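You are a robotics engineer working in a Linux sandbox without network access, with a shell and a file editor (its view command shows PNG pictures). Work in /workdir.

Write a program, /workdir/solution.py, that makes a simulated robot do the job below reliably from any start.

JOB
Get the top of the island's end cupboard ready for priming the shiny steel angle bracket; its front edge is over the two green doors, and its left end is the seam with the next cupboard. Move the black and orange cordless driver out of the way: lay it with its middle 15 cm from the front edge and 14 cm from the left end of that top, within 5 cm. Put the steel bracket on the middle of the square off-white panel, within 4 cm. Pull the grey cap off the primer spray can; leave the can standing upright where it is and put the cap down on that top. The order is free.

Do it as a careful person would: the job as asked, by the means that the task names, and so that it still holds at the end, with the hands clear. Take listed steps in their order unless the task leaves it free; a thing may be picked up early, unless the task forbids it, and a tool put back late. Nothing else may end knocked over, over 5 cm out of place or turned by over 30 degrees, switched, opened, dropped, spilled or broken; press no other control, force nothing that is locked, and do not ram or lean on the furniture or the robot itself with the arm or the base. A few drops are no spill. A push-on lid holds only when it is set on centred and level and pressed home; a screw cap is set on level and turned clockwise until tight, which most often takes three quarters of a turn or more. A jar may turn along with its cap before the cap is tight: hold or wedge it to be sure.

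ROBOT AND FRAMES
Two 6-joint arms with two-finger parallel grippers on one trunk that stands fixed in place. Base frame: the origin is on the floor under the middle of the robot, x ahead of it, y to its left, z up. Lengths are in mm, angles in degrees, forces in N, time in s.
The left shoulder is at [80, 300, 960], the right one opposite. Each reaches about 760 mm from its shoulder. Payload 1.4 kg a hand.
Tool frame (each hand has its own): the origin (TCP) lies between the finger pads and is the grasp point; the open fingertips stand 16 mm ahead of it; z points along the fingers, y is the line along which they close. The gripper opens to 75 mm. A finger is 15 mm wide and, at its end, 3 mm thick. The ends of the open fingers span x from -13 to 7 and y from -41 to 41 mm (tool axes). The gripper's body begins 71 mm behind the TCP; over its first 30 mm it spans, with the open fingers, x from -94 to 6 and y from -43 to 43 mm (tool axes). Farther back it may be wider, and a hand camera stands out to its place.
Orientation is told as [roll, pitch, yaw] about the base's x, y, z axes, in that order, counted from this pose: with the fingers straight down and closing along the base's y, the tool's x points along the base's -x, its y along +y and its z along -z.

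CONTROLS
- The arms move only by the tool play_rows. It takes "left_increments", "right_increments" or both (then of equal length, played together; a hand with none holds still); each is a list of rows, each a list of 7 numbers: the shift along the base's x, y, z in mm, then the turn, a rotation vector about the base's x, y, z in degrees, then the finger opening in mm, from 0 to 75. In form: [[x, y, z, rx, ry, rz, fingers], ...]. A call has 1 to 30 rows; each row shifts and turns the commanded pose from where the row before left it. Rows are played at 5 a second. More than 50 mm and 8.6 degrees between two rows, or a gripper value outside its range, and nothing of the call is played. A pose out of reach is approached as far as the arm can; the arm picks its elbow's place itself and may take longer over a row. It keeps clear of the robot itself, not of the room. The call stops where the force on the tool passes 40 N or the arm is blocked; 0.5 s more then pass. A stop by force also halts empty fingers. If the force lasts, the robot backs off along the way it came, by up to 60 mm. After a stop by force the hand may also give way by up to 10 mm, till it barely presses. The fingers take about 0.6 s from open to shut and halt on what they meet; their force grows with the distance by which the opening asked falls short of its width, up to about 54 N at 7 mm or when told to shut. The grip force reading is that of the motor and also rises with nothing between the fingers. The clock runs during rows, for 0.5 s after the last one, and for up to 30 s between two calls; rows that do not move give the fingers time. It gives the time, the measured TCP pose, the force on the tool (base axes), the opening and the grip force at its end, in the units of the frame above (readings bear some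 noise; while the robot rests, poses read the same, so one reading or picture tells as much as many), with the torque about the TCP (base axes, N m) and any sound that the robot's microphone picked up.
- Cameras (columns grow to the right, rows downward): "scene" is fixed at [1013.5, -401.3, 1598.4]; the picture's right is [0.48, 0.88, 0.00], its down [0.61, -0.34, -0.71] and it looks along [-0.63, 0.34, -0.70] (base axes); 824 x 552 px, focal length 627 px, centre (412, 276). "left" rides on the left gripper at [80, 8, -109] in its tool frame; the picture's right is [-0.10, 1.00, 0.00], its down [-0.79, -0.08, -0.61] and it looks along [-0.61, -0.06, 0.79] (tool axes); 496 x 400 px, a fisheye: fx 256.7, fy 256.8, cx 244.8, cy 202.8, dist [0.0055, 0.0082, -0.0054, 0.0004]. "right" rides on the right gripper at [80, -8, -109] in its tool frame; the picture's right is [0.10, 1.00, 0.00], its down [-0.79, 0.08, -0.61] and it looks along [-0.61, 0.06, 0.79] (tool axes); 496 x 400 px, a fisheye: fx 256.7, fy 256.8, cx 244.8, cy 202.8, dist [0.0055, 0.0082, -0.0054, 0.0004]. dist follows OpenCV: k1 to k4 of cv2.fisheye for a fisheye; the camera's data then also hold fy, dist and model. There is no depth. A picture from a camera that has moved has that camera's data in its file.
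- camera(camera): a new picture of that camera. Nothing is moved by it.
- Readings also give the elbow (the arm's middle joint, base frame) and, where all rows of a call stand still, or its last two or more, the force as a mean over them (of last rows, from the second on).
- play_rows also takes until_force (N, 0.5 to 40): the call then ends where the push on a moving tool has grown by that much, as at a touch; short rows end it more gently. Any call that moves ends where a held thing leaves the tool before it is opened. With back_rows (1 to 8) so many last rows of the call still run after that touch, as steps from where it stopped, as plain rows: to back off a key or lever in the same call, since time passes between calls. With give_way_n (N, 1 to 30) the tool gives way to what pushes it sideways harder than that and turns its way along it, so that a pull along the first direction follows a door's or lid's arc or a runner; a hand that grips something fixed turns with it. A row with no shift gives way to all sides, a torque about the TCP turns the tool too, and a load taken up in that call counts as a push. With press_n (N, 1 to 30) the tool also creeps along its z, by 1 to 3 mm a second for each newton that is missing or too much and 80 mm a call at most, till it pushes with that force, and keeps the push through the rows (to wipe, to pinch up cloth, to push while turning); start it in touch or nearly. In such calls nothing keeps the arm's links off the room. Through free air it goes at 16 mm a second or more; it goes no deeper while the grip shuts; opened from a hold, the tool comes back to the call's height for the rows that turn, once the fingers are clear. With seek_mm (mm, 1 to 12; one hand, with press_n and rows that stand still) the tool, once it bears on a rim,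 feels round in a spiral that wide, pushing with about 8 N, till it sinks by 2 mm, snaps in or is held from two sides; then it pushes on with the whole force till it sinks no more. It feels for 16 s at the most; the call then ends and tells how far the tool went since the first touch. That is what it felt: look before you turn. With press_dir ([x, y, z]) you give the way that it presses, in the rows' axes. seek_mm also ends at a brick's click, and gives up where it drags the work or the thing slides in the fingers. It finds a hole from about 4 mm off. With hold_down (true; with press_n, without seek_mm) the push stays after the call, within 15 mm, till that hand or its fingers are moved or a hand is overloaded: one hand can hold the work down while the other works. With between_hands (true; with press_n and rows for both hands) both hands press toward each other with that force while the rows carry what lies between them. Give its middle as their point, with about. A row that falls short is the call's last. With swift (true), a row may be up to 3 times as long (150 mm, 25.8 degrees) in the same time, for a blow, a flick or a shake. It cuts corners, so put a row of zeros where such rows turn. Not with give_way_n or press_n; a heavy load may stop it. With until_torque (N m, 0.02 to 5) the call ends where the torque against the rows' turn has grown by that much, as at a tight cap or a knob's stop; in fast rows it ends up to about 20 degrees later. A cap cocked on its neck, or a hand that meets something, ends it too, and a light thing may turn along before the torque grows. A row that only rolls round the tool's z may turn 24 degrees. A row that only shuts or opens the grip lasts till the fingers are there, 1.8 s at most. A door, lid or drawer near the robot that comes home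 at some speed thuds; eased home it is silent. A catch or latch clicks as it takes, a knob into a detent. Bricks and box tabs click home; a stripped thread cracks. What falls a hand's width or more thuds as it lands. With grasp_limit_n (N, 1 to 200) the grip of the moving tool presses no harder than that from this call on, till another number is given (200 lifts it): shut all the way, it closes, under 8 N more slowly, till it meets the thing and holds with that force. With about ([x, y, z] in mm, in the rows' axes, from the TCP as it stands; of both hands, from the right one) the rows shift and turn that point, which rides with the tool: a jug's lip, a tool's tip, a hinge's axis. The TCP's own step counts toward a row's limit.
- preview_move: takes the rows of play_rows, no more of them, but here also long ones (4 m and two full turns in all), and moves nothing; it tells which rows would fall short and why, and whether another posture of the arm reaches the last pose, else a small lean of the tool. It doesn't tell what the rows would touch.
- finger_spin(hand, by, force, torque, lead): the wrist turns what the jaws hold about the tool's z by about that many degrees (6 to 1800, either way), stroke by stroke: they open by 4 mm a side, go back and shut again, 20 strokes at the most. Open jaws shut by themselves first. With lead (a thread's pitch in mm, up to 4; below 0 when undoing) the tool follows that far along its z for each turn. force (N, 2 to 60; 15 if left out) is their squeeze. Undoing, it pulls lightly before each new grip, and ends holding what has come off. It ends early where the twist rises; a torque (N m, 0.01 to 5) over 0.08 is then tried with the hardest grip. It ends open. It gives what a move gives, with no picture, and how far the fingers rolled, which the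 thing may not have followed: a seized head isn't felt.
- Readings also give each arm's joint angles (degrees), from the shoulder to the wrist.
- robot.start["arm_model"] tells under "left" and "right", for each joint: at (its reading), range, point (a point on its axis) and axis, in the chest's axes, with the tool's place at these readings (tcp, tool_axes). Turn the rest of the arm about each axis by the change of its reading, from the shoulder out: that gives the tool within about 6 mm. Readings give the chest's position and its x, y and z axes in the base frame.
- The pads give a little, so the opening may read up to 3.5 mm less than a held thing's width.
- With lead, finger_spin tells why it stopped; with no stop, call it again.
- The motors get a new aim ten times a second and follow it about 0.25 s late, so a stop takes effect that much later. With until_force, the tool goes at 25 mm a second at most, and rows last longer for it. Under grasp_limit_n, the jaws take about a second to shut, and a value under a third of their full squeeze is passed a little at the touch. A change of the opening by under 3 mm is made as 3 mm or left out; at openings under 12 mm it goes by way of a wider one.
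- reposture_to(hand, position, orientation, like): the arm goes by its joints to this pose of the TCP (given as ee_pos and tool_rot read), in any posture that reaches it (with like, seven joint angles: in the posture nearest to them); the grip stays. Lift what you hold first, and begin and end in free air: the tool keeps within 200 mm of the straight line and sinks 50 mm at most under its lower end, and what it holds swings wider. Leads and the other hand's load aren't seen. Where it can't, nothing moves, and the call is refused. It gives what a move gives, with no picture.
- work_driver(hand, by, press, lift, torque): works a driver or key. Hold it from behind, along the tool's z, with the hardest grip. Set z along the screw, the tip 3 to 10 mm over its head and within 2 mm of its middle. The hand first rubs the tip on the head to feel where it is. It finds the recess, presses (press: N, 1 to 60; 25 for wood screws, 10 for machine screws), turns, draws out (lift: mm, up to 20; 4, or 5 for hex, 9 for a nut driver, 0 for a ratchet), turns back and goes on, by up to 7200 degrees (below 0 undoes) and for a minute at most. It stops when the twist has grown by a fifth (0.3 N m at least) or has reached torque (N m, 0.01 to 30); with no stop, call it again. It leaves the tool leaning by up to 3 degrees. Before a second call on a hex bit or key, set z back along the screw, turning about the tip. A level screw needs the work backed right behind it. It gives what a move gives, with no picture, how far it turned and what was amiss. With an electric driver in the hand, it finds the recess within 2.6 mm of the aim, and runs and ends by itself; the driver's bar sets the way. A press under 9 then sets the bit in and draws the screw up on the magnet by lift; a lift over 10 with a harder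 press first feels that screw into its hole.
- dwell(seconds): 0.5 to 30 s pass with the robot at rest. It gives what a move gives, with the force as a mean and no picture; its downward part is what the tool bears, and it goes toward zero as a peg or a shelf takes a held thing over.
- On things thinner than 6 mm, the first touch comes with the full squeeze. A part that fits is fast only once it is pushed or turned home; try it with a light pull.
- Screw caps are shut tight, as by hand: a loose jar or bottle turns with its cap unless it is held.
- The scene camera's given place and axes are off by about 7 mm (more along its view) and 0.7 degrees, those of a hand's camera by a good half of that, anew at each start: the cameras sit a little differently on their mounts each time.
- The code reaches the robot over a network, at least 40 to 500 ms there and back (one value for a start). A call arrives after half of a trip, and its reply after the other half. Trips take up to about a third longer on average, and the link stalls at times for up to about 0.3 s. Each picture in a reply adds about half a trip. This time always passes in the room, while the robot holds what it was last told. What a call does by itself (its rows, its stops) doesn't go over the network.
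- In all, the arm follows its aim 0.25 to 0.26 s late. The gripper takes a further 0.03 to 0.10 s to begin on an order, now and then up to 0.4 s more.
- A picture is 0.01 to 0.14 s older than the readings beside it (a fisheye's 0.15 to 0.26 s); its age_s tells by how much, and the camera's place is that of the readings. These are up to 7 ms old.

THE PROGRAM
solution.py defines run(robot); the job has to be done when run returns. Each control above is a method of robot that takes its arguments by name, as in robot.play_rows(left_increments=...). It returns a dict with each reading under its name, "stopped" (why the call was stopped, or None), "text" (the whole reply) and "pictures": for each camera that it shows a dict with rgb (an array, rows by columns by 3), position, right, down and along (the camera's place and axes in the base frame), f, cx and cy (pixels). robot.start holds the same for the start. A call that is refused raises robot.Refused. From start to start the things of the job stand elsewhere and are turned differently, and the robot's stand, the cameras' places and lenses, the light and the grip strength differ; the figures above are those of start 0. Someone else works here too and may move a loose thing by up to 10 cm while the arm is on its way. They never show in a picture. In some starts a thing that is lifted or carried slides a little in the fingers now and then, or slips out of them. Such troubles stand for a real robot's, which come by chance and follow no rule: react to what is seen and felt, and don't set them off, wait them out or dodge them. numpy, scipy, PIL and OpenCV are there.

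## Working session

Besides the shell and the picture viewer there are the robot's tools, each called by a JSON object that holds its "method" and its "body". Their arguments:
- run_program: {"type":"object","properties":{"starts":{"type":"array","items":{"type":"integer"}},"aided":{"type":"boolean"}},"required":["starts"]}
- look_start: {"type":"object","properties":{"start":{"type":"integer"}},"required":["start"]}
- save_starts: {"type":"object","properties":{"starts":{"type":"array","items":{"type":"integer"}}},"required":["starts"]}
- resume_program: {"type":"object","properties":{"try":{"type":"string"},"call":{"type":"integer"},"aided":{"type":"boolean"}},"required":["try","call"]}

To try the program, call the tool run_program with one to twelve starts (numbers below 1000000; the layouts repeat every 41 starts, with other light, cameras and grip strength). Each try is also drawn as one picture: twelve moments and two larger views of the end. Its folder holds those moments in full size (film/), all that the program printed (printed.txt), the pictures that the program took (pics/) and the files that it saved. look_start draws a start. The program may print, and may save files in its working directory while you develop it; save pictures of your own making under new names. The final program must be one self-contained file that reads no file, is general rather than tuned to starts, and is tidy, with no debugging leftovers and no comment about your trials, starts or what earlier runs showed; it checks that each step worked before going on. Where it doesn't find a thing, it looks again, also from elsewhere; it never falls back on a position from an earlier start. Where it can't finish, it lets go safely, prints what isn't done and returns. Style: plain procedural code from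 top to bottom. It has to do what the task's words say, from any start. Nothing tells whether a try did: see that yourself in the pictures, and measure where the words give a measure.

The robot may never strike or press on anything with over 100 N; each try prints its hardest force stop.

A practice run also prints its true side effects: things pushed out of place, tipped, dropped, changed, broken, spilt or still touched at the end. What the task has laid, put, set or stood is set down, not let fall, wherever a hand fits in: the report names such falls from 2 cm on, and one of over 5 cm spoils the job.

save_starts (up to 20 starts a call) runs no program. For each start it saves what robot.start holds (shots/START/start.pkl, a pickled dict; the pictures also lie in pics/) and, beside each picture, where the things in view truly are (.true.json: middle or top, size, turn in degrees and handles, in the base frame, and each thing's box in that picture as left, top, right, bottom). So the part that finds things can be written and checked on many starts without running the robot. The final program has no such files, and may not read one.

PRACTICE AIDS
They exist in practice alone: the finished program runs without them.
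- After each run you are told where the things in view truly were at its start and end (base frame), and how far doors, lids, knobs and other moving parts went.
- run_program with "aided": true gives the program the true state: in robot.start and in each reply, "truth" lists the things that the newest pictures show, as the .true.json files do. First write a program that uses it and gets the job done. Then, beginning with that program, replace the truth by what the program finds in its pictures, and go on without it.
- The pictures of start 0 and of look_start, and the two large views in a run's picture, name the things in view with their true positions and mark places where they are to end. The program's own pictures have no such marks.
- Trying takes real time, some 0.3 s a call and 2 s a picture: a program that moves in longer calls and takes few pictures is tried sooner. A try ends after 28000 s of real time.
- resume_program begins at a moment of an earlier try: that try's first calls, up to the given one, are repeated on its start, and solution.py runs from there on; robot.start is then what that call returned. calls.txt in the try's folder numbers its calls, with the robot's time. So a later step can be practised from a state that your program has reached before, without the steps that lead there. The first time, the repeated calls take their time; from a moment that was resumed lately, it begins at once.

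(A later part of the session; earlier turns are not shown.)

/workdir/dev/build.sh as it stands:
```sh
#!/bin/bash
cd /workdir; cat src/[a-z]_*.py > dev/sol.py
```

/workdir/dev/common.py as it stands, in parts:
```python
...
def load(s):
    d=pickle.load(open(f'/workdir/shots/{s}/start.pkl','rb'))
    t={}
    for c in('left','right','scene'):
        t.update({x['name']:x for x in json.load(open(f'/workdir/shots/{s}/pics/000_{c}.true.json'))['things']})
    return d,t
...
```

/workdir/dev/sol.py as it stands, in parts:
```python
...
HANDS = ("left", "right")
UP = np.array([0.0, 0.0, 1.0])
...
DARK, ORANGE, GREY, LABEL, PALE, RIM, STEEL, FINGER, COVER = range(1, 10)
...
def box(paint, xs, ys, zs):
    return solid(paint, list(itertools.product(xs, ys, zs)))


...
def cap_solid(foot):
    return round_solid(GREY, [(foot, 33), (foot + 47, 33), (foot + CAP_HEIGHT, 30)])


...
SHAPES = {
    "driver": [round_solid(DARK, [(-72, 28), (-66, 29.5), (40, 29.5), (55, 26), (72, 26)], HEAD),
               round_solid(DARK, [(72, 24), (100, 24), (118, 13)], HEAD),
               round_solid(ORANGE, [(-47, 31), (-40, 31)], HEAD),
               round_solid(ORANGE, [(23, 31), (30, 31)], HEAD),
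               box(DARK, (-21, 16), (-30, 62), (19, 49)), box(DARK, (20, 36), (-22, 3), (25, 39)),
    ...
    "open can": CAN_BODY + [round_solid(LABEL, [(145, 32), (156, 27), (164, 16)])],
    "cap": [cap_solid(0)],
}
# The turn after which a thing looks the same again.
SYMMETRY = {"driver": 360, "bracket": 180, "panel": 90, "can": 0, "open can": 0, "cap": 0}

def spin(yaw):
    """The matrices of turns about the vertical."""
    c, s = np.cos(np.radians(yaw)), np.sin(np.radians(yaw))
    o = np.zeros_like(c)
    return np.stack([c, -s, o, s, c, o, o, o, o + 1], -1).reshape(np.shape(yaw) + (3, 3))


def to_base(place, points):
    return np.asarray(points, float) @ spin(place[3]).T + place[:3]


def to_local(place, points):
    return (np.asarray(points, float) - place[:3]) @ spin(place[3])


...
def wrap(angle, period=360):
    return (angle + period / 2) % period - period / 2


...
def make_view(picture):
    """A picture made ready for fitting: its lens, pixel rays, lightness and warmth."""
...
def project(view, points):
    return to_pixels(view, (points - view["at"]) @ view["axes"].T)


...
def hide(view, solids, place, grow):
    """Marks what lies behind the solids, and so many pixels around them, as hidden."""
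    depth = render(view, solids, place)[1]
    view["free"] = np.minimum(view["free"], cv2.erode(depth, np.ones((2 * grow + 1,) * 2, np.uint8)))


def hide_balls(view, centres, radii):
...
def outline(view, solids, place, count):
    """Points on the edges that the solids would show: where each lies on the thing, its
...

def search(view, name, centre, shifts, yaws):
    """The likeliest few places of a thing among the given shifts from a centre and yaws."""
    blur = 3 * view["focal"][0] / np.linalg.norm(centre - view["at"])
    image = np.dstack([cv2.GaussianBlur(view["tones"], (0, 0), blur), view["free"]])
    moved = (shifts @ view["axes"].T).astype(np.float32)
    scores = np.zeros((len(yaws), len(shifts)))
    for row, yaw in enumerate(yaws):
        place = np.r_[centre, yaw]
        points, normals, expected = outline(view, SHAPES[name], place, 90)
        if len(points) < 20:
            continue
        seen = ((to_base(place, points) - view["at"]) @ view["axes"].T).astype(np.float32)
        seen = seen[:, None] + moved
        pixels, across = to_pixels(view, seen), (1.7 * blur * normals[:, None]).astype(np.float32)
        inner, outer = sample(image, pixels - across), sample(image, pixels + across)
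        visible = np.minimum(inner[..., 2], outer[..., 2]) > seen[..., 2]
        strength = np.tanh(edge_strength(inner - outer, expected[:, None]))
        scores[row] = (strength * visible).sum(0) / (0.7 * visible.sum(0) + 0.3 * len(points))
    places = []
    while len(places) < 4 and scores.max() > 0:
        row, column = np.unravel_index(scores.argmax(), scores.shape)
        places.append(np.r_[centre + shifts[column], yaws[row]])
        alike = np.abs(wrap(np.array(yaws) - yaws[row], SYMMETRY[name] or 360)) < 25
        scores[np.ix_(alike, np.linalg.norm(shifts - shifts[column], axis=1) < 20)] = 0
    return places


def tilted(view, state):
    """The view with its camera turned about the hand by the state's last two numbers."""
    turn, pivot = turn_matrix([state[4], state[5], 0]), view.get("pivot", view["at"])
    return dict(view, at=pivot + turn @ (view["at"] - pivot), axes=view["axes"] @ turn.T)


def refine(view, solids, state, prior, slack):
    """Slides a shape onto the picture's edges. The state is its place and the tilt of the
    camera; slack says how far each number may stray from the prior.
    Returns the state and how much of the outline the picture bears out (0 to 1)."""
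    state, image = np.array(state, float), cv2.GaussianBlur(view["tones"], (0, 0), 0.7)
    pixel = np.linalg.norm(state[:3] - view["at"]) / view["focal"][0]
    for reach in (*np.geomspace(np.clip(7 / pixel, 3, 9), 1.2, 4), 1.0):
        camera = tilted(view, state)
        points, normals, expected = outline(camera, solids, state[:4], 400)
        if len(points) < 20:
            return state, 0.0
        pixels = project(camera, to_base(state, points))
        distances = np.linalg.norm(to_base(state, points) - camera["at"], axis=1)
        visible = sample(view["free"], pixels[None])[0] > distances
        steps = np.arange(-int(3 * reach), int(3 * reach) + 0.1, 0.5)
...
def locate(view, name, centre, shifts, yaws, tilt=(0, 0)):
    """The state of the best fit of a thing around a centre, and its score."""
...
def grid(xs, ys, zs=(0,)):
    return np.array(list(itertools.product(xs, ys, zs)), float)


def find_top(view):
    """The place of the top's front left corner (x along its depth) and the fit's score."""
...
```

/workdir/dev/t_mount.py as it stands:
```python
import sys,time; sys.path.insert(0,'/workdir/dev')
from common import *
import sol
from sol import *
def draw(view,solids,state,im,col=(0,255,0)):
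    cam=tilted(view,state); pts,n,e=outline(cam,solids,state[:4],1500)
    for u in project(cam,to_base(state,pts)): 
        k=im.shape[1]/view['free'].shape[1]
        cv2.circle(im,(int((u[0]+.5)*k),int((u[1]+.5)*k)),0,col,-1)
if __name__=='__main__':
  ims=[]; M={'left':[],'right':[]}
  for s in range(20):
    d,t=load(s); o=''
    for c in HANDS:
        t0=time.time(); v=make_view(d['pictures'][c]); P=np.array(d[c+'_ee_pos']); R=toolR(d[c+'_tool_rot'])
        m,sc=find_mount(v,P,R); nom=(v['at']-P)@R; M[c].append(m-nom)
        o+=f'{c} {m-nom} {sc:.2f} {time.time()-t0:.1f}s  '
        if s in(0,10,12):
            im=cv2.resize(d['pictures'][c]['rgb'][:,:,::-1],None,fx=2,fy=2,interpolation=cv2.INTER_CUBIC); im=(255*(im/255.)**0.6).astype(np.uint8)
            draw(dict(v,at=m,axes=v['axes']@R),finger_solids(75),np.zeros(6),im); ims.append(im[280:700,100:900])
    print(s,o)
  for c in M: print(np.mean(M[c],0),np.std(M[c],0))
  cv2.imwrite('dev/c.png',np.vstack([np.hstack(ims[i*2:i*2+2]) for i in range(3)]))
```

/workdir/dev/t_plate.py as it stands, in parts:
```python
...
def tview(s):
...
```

View /workdir/dev/c.png

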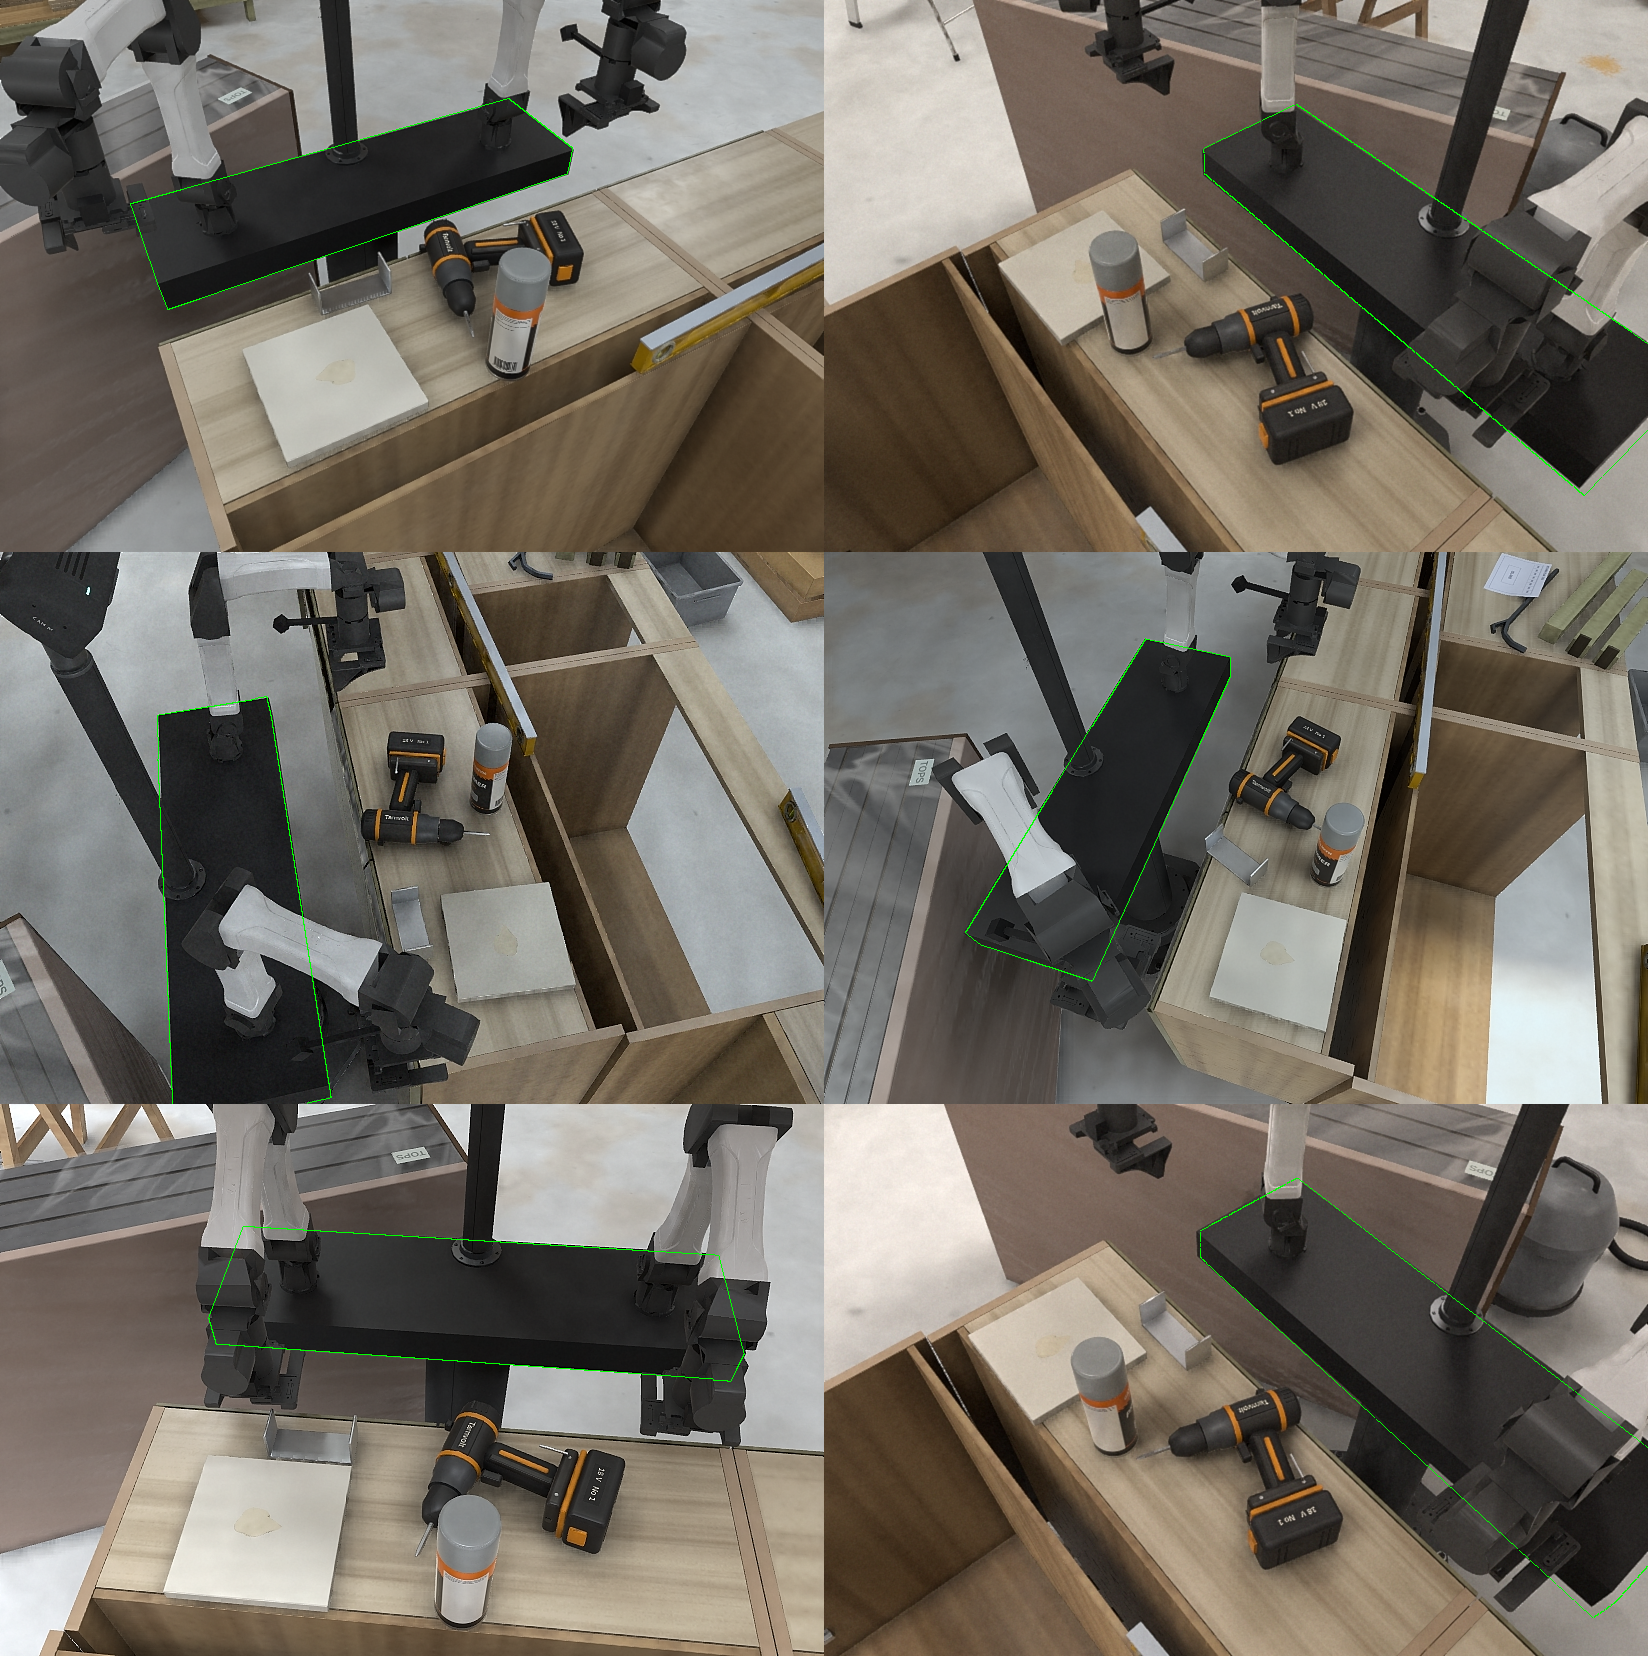

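```bash
cd /workdir; ls runs/005_start0 runs/005_start0/pics runs/005_start0/film; python - <<'E'
import pickle,cv2,numpy as np
ims=[]
L=pickle.load(open('runs/005_start0/log.pkl','rb'))
print([(i,l[0],l[1]) for i,l in enumerate(L)])
L4=pickle.load(open('runs/004_start0/log.pkl','rb'))
print([(i,l[0],l[1]) for i,l in enumerate(L4)])
sc=[l for l in L if l[1]=='scene']
im=sc[0][2]['pictures']['scene']['rgb'][:,:,::-1]
im=(255*(im/255.)**0.6).astype(np.uint8)
cv2.imwrite('dev/c.png',cv2.resize(im[0:450,150:824],None,fx=2.4,fy=2.4,interpolation=cv2.INTER_CUBIC))
E
```

```text
runs/005_start0:
calls.txt
film
film.png
log.pkl
pics
printed.txt
solution.py

runs/005_start0/film:
00_0s.png
01_12s.png
02_29s.png
03_40s.png
04_52s.png
05_73s.png
06_83s.png
07_94s.png
08_102s.png
09_108s.png
10_115s.png
11_117s.png

runs/005_start0/pics:
083_right.json
083_right.png
086_scene.json
086_scene.png
087_right.json
087_right.png
093_left.json
093_left.png
094_scene.json
094_scene.png
096_scene.json
096_scene.png
097_left.json
097_left.png
099_scene.json
099_scene.png
101_scene.json
101_scene.png
103_scene.json
103_scene.png
105_scene.json
105_scene.png
106_scene.json
106_scene.png
107_left.json
107_left.png
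108_right.json
108_right.png
[(0, '', 'right'), (1, '', 'right'), (2, '', 'left'), (3, '', 'scene'), (4, '', 'left'), (5, '', 'scene'), (6, '', 'left'), (7, '', 'right')]
[(0, '', 'left'), (1, '', 'left'), (2, '', 'left'), (3, '', 'scene'), (4, '', 'left'), (5, '', 'left'), (6, '', 'scene'), (7, '', 'right'), (8, '', 'right'), (9, '', 'right'), (10, '', 'left'), (11, '', 'left'), (12, '', 'left'), (13, '', 'scene')]
```

View /workdir/dev/c.png

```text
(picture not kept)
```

```bash
cd /workdir; cat > src/d_arm.py <<'E'


# ---------------------------------------------------------------- the arms

DOWN = np.diag([-1.0, 1.0, -1.0])
SIDE = {"left": 1, "right": -1}
UPPER_ARM, FOREARM, WRIST_LINK = 264.0, 252.2, 73.9
JOINT_RANGES = np.array([(-140, 140), (-88, 118), (14, 175), (-88, 88), (-88, 88), (-118, 118)])
JOINT_STIFFNESS = np.array([80, 80, 80, 40, 10, 10])  # N m per radian


def axes_of(poses):
    """The tool's axes, as columns, for any number of poses."""
    angles = np.reshape(poses, (-1, 6))[:, 3:] - (0, 0, 90)
    turns = Rotation.from_euler("ZXY", angles, degrees=True).as_matrix()
    return (turns @ DOWN).reshape(np.shape(poses)[:-1] + (3, 3))


def pose_of(job, hand):
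    """The hand's pose at the last reading."""
    turn = Rotation.from_euler("xyz", job["now"][hand + "_tool_rot"], degrees=True)
    return np.r_[job["now"][hand + "_ee_pos"], turn.as_euler("ZXY", degrees=True) + (0, 0, 90)]


def posture(hand, poses):
    """For each pose the six joints' points and axes, and the degrees left to the nearest limit."""
    axes = axes_of(poses)
    across, ahead = axes[..., 0], axes[..., 2]
    wrist = poses[..., :3] - 43.7 * across - 166.5 * ahead
    foot = np.array([60, 300 * SIDE[hand], 960.0])
    swing = np.arctan2(wrist[..., 1] - foot[1], wrist[..., 0] - foot[0])
    outward = np.stack([np.cos(swing), np.sin(swing), 0 * swing], -1)
    hinge = np.cross(UP, outward)
    side = np.arcsin(np.clip(np.vecdot(ahead, hinge), -0.9999, 0.9999))
    link = (ahead - np.sin(side)[..., None] * hinge) / np.cos(side)[..., None]
    slope = np.arctan2(np.vecdot(link, outward), link[..., 2]) % (2 * np.pi)
    shoulder, knuckle = foot + 20 * outward, wrist - WRIST_LINK * link
    far, high = np.vecdot(knuckle - shoulder, outward), knuckle[..., 2] - foot[2]
    cosine = (far ** 2 + high ** 2 - UPPER_ARM ** 2 - FOREARM ** 2) / (2 * UPPER_ARM * FOREARM)
    bend = np.arccos(np.clip(cosine, -1, 1))
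    lean = np.arctan2(far, high) - np.arctan2(FOREARM * np.sin(bend), UPPER_ARM + FOREARM * np.cos(bend))
    elbow = shoulder + UPPER_ARM * (np.sin(lean)[..., None] * outward + np.cos(lean)[..., None] * UP)
    unrolled = np.cross(hinge, link)
    roll = np.arctan2(np.vecdot(np.cross(unrolled, across), ahead), np.vecdot(unrolled, across))
    fold = bend + np.radians(13.76)
    angles = np.degrees(np.stack([swing, lean, fold, slope - lean - fold, side, roll], -1))
    spare = np.minimum(angles - JOINT_RANGES[:, 0], JOINT_RANGES[:, 1] - angles)
    spare[..., 2] = np.minimum(spare[..., 2], (0.98 - cosine) * 100)
    points = np.stack([foot + 0 * wrist, shoulder, elbow, knuckle, wrist, wrist], -2)
    return points, np.stack([UP + 0 * hinge, hinge, hinge, hinge, -unrolled, ahead], -2), spare.min(-1)


def give(hand, pose, force, at):
    """The row (shift and turn) by which a force at a point makes the soft joints give way."""
    points, axes, _ = posture(hand, pose)
    angles = np.cross(axes, at - points) @ force / 1000 / JOINT_STIFFNESS
    return np.r_[angles @ np.cross(axes, pose[:3] - points), np.degrees(angles @ axes)]


def hand_balls(width):
    """Balls (x, y, z, radius in the tool frame) that together stand for a hand."""
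    finger = [(1, 2, 11, 6), (1, 3, -4, 6), (-11, 3, -4, 6), (0, 5, -21, 8), (-21, 3, -21, 7),
              (-2, 10, -39, 10), (-32, 5, -39, 9), (-3, 15, -57, 12), (-28, 12, -57, 12),
              (-52, 5, -59, 10), (-82, 5, -66, 12)]
    balls = [(x, side * (width / 2 + y), z, r) for x, y, z, r in finger for side in (1, -1)]
    balls += [(x, y, -82, 17) for x in (-10, -44, -78) for y in (-28, 0, 28)]
    balls += [(-44, 0, z, 33) for z in (-115, -145, -175)] + [(-78, 0, -112, 20), (-98, 0, -175, 38)]
    balls += [(x, 0, -116, 8) for x in (5, 25, 45, 62)] + [(83, 0, -112, 18)]
    return np.array(balls, float)


def arm_balls(hand, poses, balls):
    """The centres and radii of the hand's balls, followed by those of the arm's links."""
    points, axes, _ = posture(hand, poses)
    centres = [poses[..., None, :3] + balls[:, :3] @ np.swapaxes(axes_of(poses), -1, -2)]
    centres += [points[..., i, None, :] + share * (points[..., i + 1, None, :] - points[..., i, None, :])
                for i in (1, 2) for share in (0, 0.2, 0.4, 0.6, 0.8)]
    centres += [points[..., 3:4, :], points[..., 3:5, :].mean(-2, keepdims=True)]
    return np.concatenate(centres, -2), np.r_[balls[:, 3], [46] * 12]
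E
dev/build.sh; cat > dev/t_balls.py <<'E'
import sys,time; sys.path.insert(0,'/workdir/dev')
from common import *
from sol import *
from t_plate import tview
d,t,v=tview(0)
L=pickle.load(open('runs/005_start0/log.pkl','rb'))
def ov(im,v,now,k):
    im=(255*(im/255.)**0.6).astype(np.uint8); im=cv2.resize(im,None,fx=k,fy=k,interpolation=cv2.INTER_CUBIC)
    for h in HANDS:
        p=pose_of({'now':now},h); c,r=arm_balls(h,p,hand_balls(now[h+'_width']))
        print(h,p,posture(h,p)[2])
        for cc,rr in zip(c,r):
            u=(project(v,cc)+.5)*k; dd=(cc-v['at'])@v['axes'][2]
            cv2.circle(im,(int(u[0]),int(u[1])),int(rr*v['focal'][0]/dd*k),(0,255,0),1)
    return im
im=ov(L[3][2]['pictures']['scene']['rgb'][:,:,::-1],v,L[3][3],2.4)
cv2.imwrite('dev/c.png',im[:1080,360:])
d,t,v=tview(9); a=ov(d['pictures']['scene']['rgb'][:,:,::-1],v,d,2)
d,t,v=tview(13); b=ov(d['pictures']['scene']['rgb'][:,:,::-1],v,d,2)
cv2.imwrite('dev/c2.png',np.vstack([a[:950,200:1300],b[:750,100:1200]]))
E
python dev/t_balls.py
```

```text
left [ 575.8  -12.9 1048.5  -64.8   -0.1   29.9] 12.531793295228788
right [577.1 -22.9 970.4  69.2  -0.2  12. ] 36.55282520385
left [ 309.   300.2 1033.7   -0.4    0.5   88.9] 1.0214497953341635
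right [ 236.8 -463.  1034.4   -0.2   -0.5   90. ] 0.4194873841167919
left [306.1 302.4 885.4   0.    0.4  89.7] 34.34357888428532
right [ 307.  -299.7  884.3    0.     0.5   89.6] 34.66384217229455
```

View /workdir/dev/c.png

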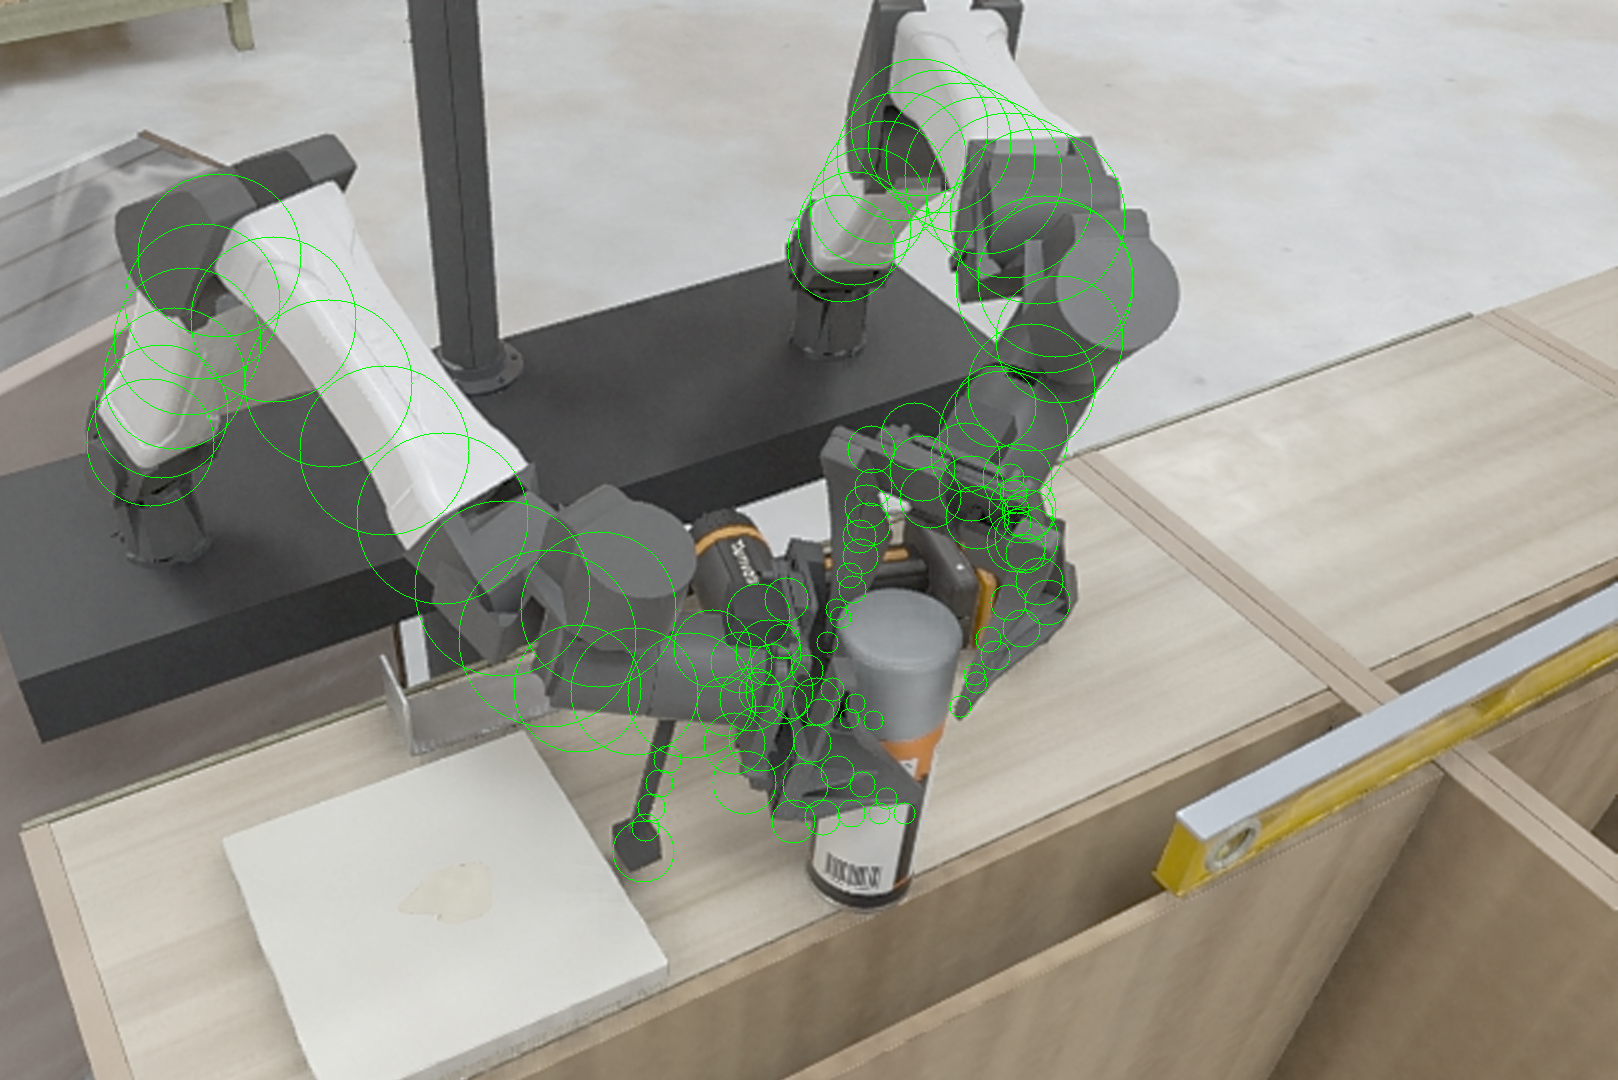

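View /workdir/dev/c2.png

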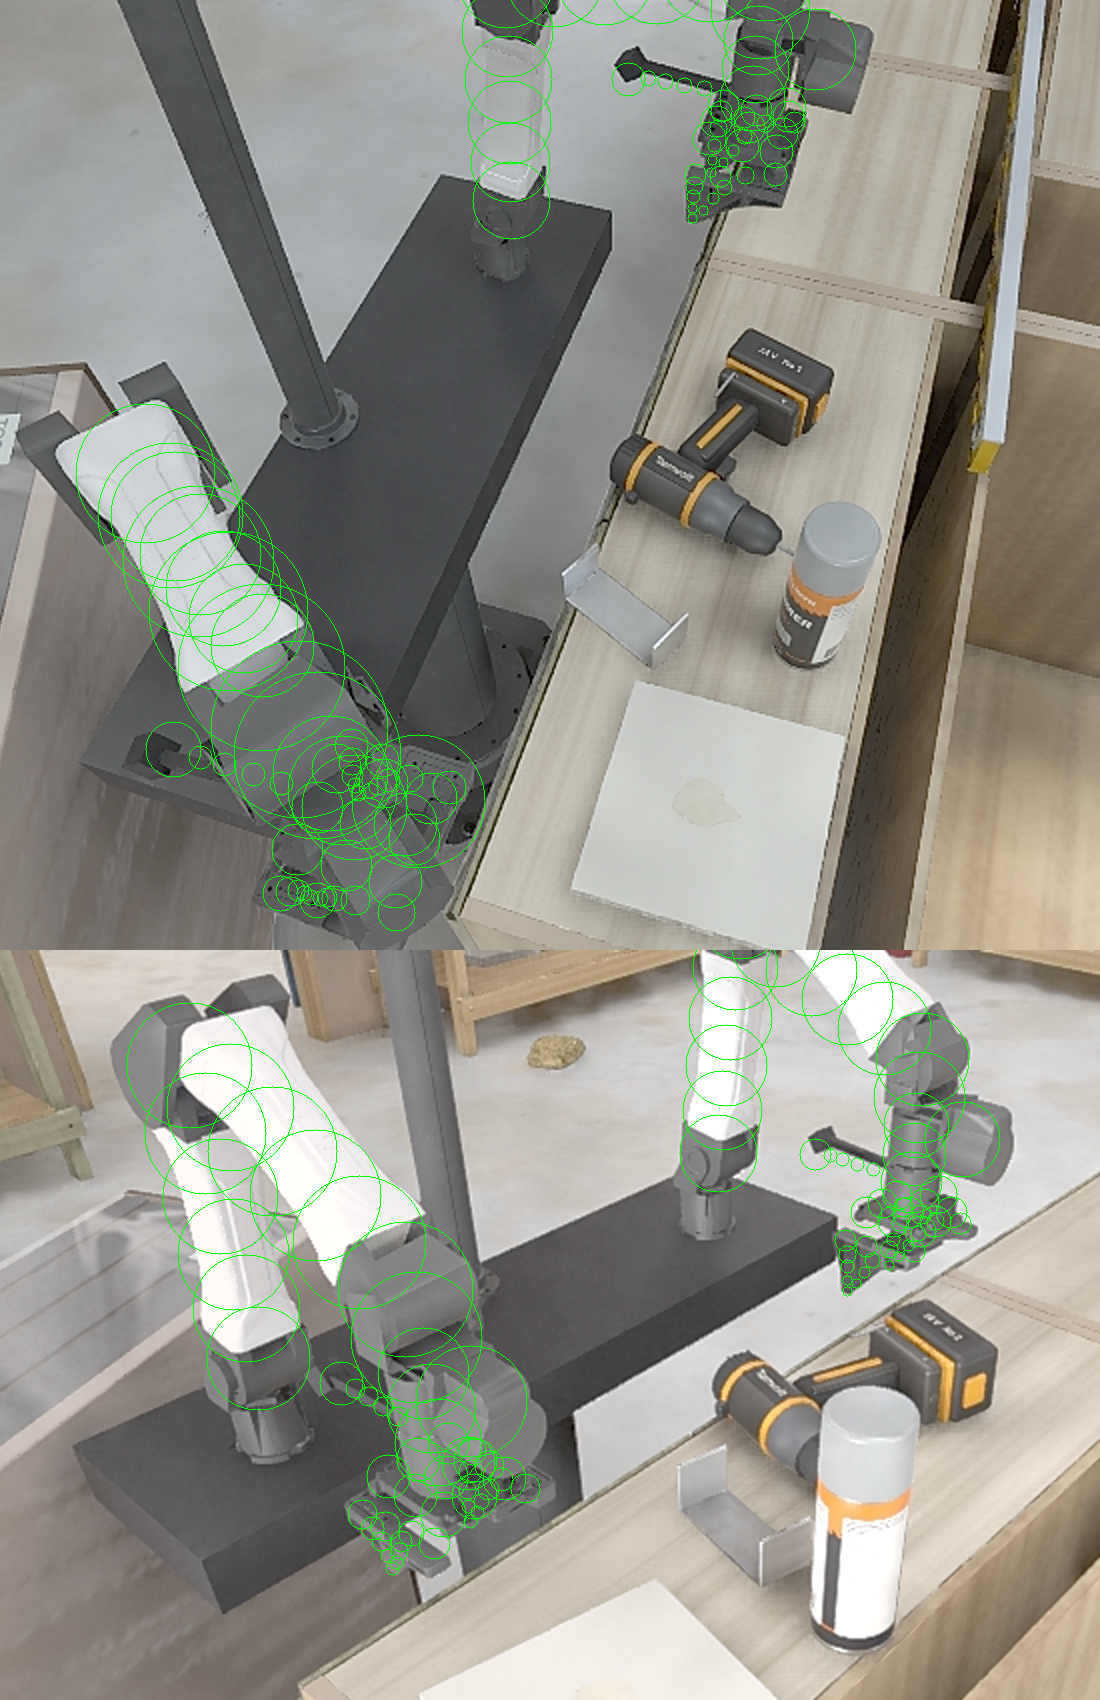

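```bash
cd /workdir; python - <<'E'
import re
s=open('src/d_arm.py').read()
s=s.replace('''(-52, 5, -59, 10), (-82, 5, -66, 12)]''','''(-54, 9, -61, 12), (-82, 9, -68, 13)]''')
s=s.replace('''[(-78, 0, -112, 20), (-98, 0, -175, 38)]''','''[(-78, 0, -108, 20)]''')
s=s.replace('''[(x, 0, -116, 8) for x in (5, 25, 45, 62)] + [(83, 0, -112, 18)]''','''[(x, 0, -120, 11) for x in (0, 20, 40, 60)] + [(84, 0, -116, 21)]''')
s=s.replace('''    centres += [points[..., 3:4, :], points[..., 3:5, :].mean(-2, keepdims=True)]
    return np.concatenate(centres, -2), np.r_[balls[:, 3], [46] * 12]''','''    centres += [points[..., 3:4, :], points[..., 3:5, :].mean(-2, keepdims=True),
                points[..., 4:5, :] + 62 * axes[..., 4:5, :]]
    return np.concatenate(centres, -2), np.r_[balls[:, 3], [46] * 5, 75, 70, 62, 54, 48, 48, 48, 46]''')
open('src/d_arm.py','w').write(s)
s=open('src/b_shapes.py').read()
s=s.replace('''    "cap": [cap_solid(0)],
''','''    "cap": [cap_solid(0)],
    "trunk": [box(DARK, (-78, 162), (-432, 432), (794, 859))],
''')
s=s.replace('''"cap": 0}''','''"cap": 0,
            "trunk": 360}''')
open('src/b_shapes.py','w').write(s)
s=open('src/c_see.py').read()
s=s.replace('''    pixel = np.linalg.norm(state[:3] - view["at"]) / view["focal"][0]
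''','''    pixel = pixel_size(view, solids, state)
''')
s=s.replace('''    blur = 3 * view["focal"][0] / np.linalg.norm(centre - view["at"])
''','''    blur = 3 / pixel_size(view, SHAPES[name], np.r_[centre, 0])
''')
s=s.replace('''def search(view''','''def pixel_size(view, solids, place):
    """The millimetres that one pixel spans at a thing."""
    middle = np.mean([points.mean(0) for _, points, _ in solids], axis=0)
    return np.linalg.norm(to_base(place, middle) - view["at"]) / view["focal"][0]


def search(view''')
s+='''

def find_scene_mount(view):
    """The scene camera's true place and axes, from how it sees the robot's own trunk."""
    slack = np.array([12, 12, 7, 0.7, 0.7, 0.7])
    steps = np.arange(-48, 49, 4)
    fits = [refine(view, SHAPES["trunk"], np.r_[place, 0, 0], np.zeros(6), slack)
            for place in search(view, "trunk", np.zeros(3), grid(steps, steps), [-1.5, 0, 1.5])]
    state, score = max(fits, key=lambda pair: pair[1], default=(np.zeros(6), 0))
    camera = tilted(view, state)
    return {"at": to_local(state, camera["at"]), "axes": camera["axes"] @ spin(state[3])}, score
'''
open('src/c_see.py','w').write(s)
E
dev/build.sh
cat > dev/t_obj.py <<'E'
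import sys,time; sys.path.insert(0,'/workdir/dev')
from common import *
from sol import *
from t_mount import draw
NM={'driver':'cordless driver','bracket':'steel bracket','panel':'primed panel','can':'spray can'}
def cview(s):
    d,t=load(s); v=make_view(d['pictures']['scene'])
    def mask(v):
        for h in HANDS: hide_balls(v,*arm_balls(h,pose_of({'now':d},h),hand_balls(75)))
    fr=v['free'].copy(); mask(v)
    m,sc=find_scene_mount(v); v.update(m); v['free']=fr; mask(v)
    return d,t,v,sc
if __name__=='__main__':
  E=[]
  for s in range(20):
    d,t,v,sc=cview(s); o='%d cal %.2f '%(s,sc)
    im=cv2.resize(d['pictures']['scene']['rgb'][:,:,::-1],None,fx=2,fy=2,interpolation=cv2.INTER_CUBIC)
    draw(v,SHAPES['trunk'],np.zeros(6),im)
    pl,sc=find_top(v); c=t['island end cupboard top']['top']
    e=[to_base(pl,[150,-140,0])[:2]-[c[0],c[1]+278]]
    o+='top %s %.0f %.2f '%(e[0],pl[3],sc)
    for n in('can','driver','panel','bracket'):
        t0=time.time()
        cen=to_base(pl,[150,-418,0])
        yaws=np.arange(0,SYMMETRY[n] or 1,7.5)
        st,sc=locate(v,n,cen,grid(np.arange(-150,151,5),np.arange(-400,401,5)),yaws)
        tr=t[NM[n]]; e.append(st[:2]-tr['centre'][:2])
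        o+='| %s %s %3.0f %.2f '%(n[:3],e[-1],wrap(st[3]-tr['yaw'],SYMMETRY[n] or 0.001),sc)
        draw(v,SHAPES[n],st,im)
        if n in('can','driver'): hide(v,SHAPES[n],st,2)
    print(o); cv2.imwrite('dev/o%d.png'%s,im); E.append(e)
  print(np.median(E,0).ravel(),1.48*np.median(np.abs(E-np.median(E,0)),0).ravel())
E
python dev/t_obj.py
```

```text
0 cal 0.81 top [8. 1.] 0 0.74 | can [1.4 1.2]  -0 0.87 | dri [ 2.3 -0.1]   0 0.81 | pan [2.9 0.8]  -0 0.87 | bra [-0.7  1.3]   1 0.84 
1 cal 0.86 top [ 8. -1.] 0 0.69 | can [2.3 2.8]  -0 0.93 | dri [4.2 1.2]  -1 0.89 | pan [3.2 0.1]  -0 0.91 | bra [1.2 0.4]   0 0.82 
2 cal 0.76 top [8. 1.] 0 0.58 | can [-1.2 -3.2]  -0 0.93 | dri [ 0.5 -1.9]  -0 0.88 | pan [-1.  -0.6]  -0 0.81 | bra [-19.6 113.9]  -4 0.69 
3 cal 0.78 top [10. -1.] 0 0.72 | can [0.6 0. ]   0 0.92 | dri [ 0.2 -0. ]  -0 0.90 | pan [-1.1 -1. ]   0 0.91 | bra [-2.8 -0.5]  -1 0.85 
4 cal 0.77 top [12.  3.] 0 0.66 | can [-0.2  0.5]   0 0.88 | dri [4.9 8. ]   0 0.68 | pan [1.  2.2]   0 0.88 | bra [-0.6  2.6]   0 0.78 
5 cal 0.91 top [6. 1.] 0 0.71 | can [0.4 2.5]  -0 0.92 | dri [2.4 1.8]  -1 0.87 | pan [0.6 0.5]   0 0.90 | bra [-0.2  0.7]   0 0.81 
6 cal 0.79 top [ 16. -17.] 0 0.63 | can [  5.6 -10.3]   0 0.95 | dri [  4.1 -11. ]   0 0.86 | pan [  4.2 -16.7]   0 0.88 | bra [  1.9 -16.9]  -1 0.71 
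7 cal 0.82 top [8. 1.] 0 0.77 | can [ 3.4 -0. ]   0 0.83 | dri [4.3 1.6]   3 0.62 | pan [2.2 1.1]  -0 0.82 | bra [-3.7  0.2]   2 0.87 
8 cal 0.85 top [16.  1.] 0 0.79 | can [-0.9 -0.7]  -0 0.91 | dri [ 2.  -0.2]  -1 0.88 | pan [ 0.1 -1.1]   0 0.88 | bra [-0.8 -1.4]  -0 0.77 
9 cal 0.75 top [6. 1.] 0 0.73 | can [-0.4  3.6]  -0 0.87 | dri [0.1 2.9]   0 0.92 | pan [-0.3  2.3]   0 0.91 | bra [-0.2  2.2]   1 0.81 
10 cal 0.82 top [ 2. -7.] 0 0.78 | can [15.8 -2.2]  -0 0.68 | dri [ 1.4 -2.3]  -0 0.91 | pan [-0.7 -3. ]  -1 0.92 | bra [-2.9 -1.2]   1 0.79 
11 cal 0.82 top [8. 1.] 0 0.79 | can [ 0.7 -1.7]  -0 0.93 | dri [ 4.1 -1.5]  -2 0.82 | pan [ 0.3 -0.7]  -0 0.88 | bra [-1.9  0.2]  -0 0.81 
12 cal 0.68 top [8. 1.] 0 0.59 | can [ 1.6 -1.6]   0 0.90 | dri [ 3.4 -0.6]   3 0.64 | pan [ 1.7 -0.5]  -0 0.83 | bra [-1.   0.1]   2 0.72 
13 cal 0.80 top [ 8. -3.] 0 0.66 | can [ 1.7 -5. ]  -0 0.92 | dri [ 3.5 -3.6]   1 0.83 | pan [ 1.4 -4.5]  -0 0.83 | bra [ 1.9 -2.3]   1 0.82 
14 cal 0.68 top [  6. -13.] 0 0.84 | can [ -2.5 -11.8]  -0 0.91 | dri [ -0.7 -12.5]   1 0.65 | pan [ -0.6 -14.6]   0 0.94 | bra [ -0.9 -13.6]   0 0.82 
15 cal 0.77 top [ 6. -1.] 0 0.71 | can [-1.4 -1.9]   0 0.81 | dri [3.1 6. ]   0 0.71 | pan [ 0.2 -0.9]  -1 0.88 | bra [-1.7  0. ]   0 0.80 
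16 cal 0.87 top [6. 1.] 0 0.75 | can [0.2 0.5]  -0 0.97 | dri [ 2.4 -0.9]  -1 0.83 | pan [ 0.9 -0.4]  -0 0.94 | bra [0.1 0.1]   0 0.87 
17 cal 0.84 top [ 4. -1.] 0 0.80 | can [-0.4  0.7]  -0 0.88 | dri [1.3 0.5]  -1 0.91 | pan [ 0.  -0.1]  -0 0.92 | bra [-0.7 -0.8]  -0 0.77 
18 cal 0.74 top [8. 3.] 0 0.78 | can [1.1 1. ]  -0 0.84 | dri [ 2.  -0.4]   0 0.73 | pan [1.9 0.6]  -0 0.96 | bra [-0.   0.5]   0 0.87 
19 cal 0.92 top [6. 1.] 0 0.76 | can [0.5 3.5]  -0 0.97 | dri [4.1 1.8]  -2 0.84 | pan [1.7 1.3]  -0 0.78 | bra [-0.6  2.2]  -1 0.89 
[ 8.   1.   0.6  0.   2.4 -0.1  0.7 -0.5 -0.7  0.1] [3.  1.5 1.5 2.6 2.1 2.6 1.5 1.4 1.1 1.6]
```

```bash
cd /workdir; cat > dev/t_drv.py <<'E'
import sys,time; sys.path.insert(0,'/workdir/dev')
from common import *
from sol import *
from t_mount import draw
from t_obj import cview,NM
def tplace(t,n): return np.r_[t[NM[n]]['centre'][:2],870,t[NM[n]]['yaw'],0,0]
n=sys.argv[1]; ims=[]
for s in map(int,sys.argv[2:]):
    d,t,v,sc=cview(s); k=4
    im=d['pictures']['scene']['rgb'][:,:,::-1]
    im=cv2.resize((255*(im/255.)**0.7).astype(np.uint8),None,fx=k,fy=k,interpolation=cv2.INTER_CUBIC)
    tp=tplace(t,n)
    cam=v; pts,nr,e=outline(cam,SHAPES[n],tp[:4],1500)
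    for u in project(cam,to_base(tp,pts)): cv2.circle(im,(int((u[0]+.5)*k),int((u[1]+.5)*k)),1,(0,255,0),-1)
    u=project(v,to_base(tp,[25,25,35] if n=='driver' else [0,0,90 if n=='can' else 20]))*k
    ims.append(cv2.getRectSubPix(im,(800,560) if n=='driver' else (400,560),tuple(map(float,u))))
w=2 if n=='driver' else 4
cv2.imwrite('dev/c.png',np.vstack([np.hstack(ims[i:i+w]) for i in range(0,len(ims),w)]))
E
python dev/t_drv.py driver 4 7 12 18 11 19
```

```text
(no output)
```

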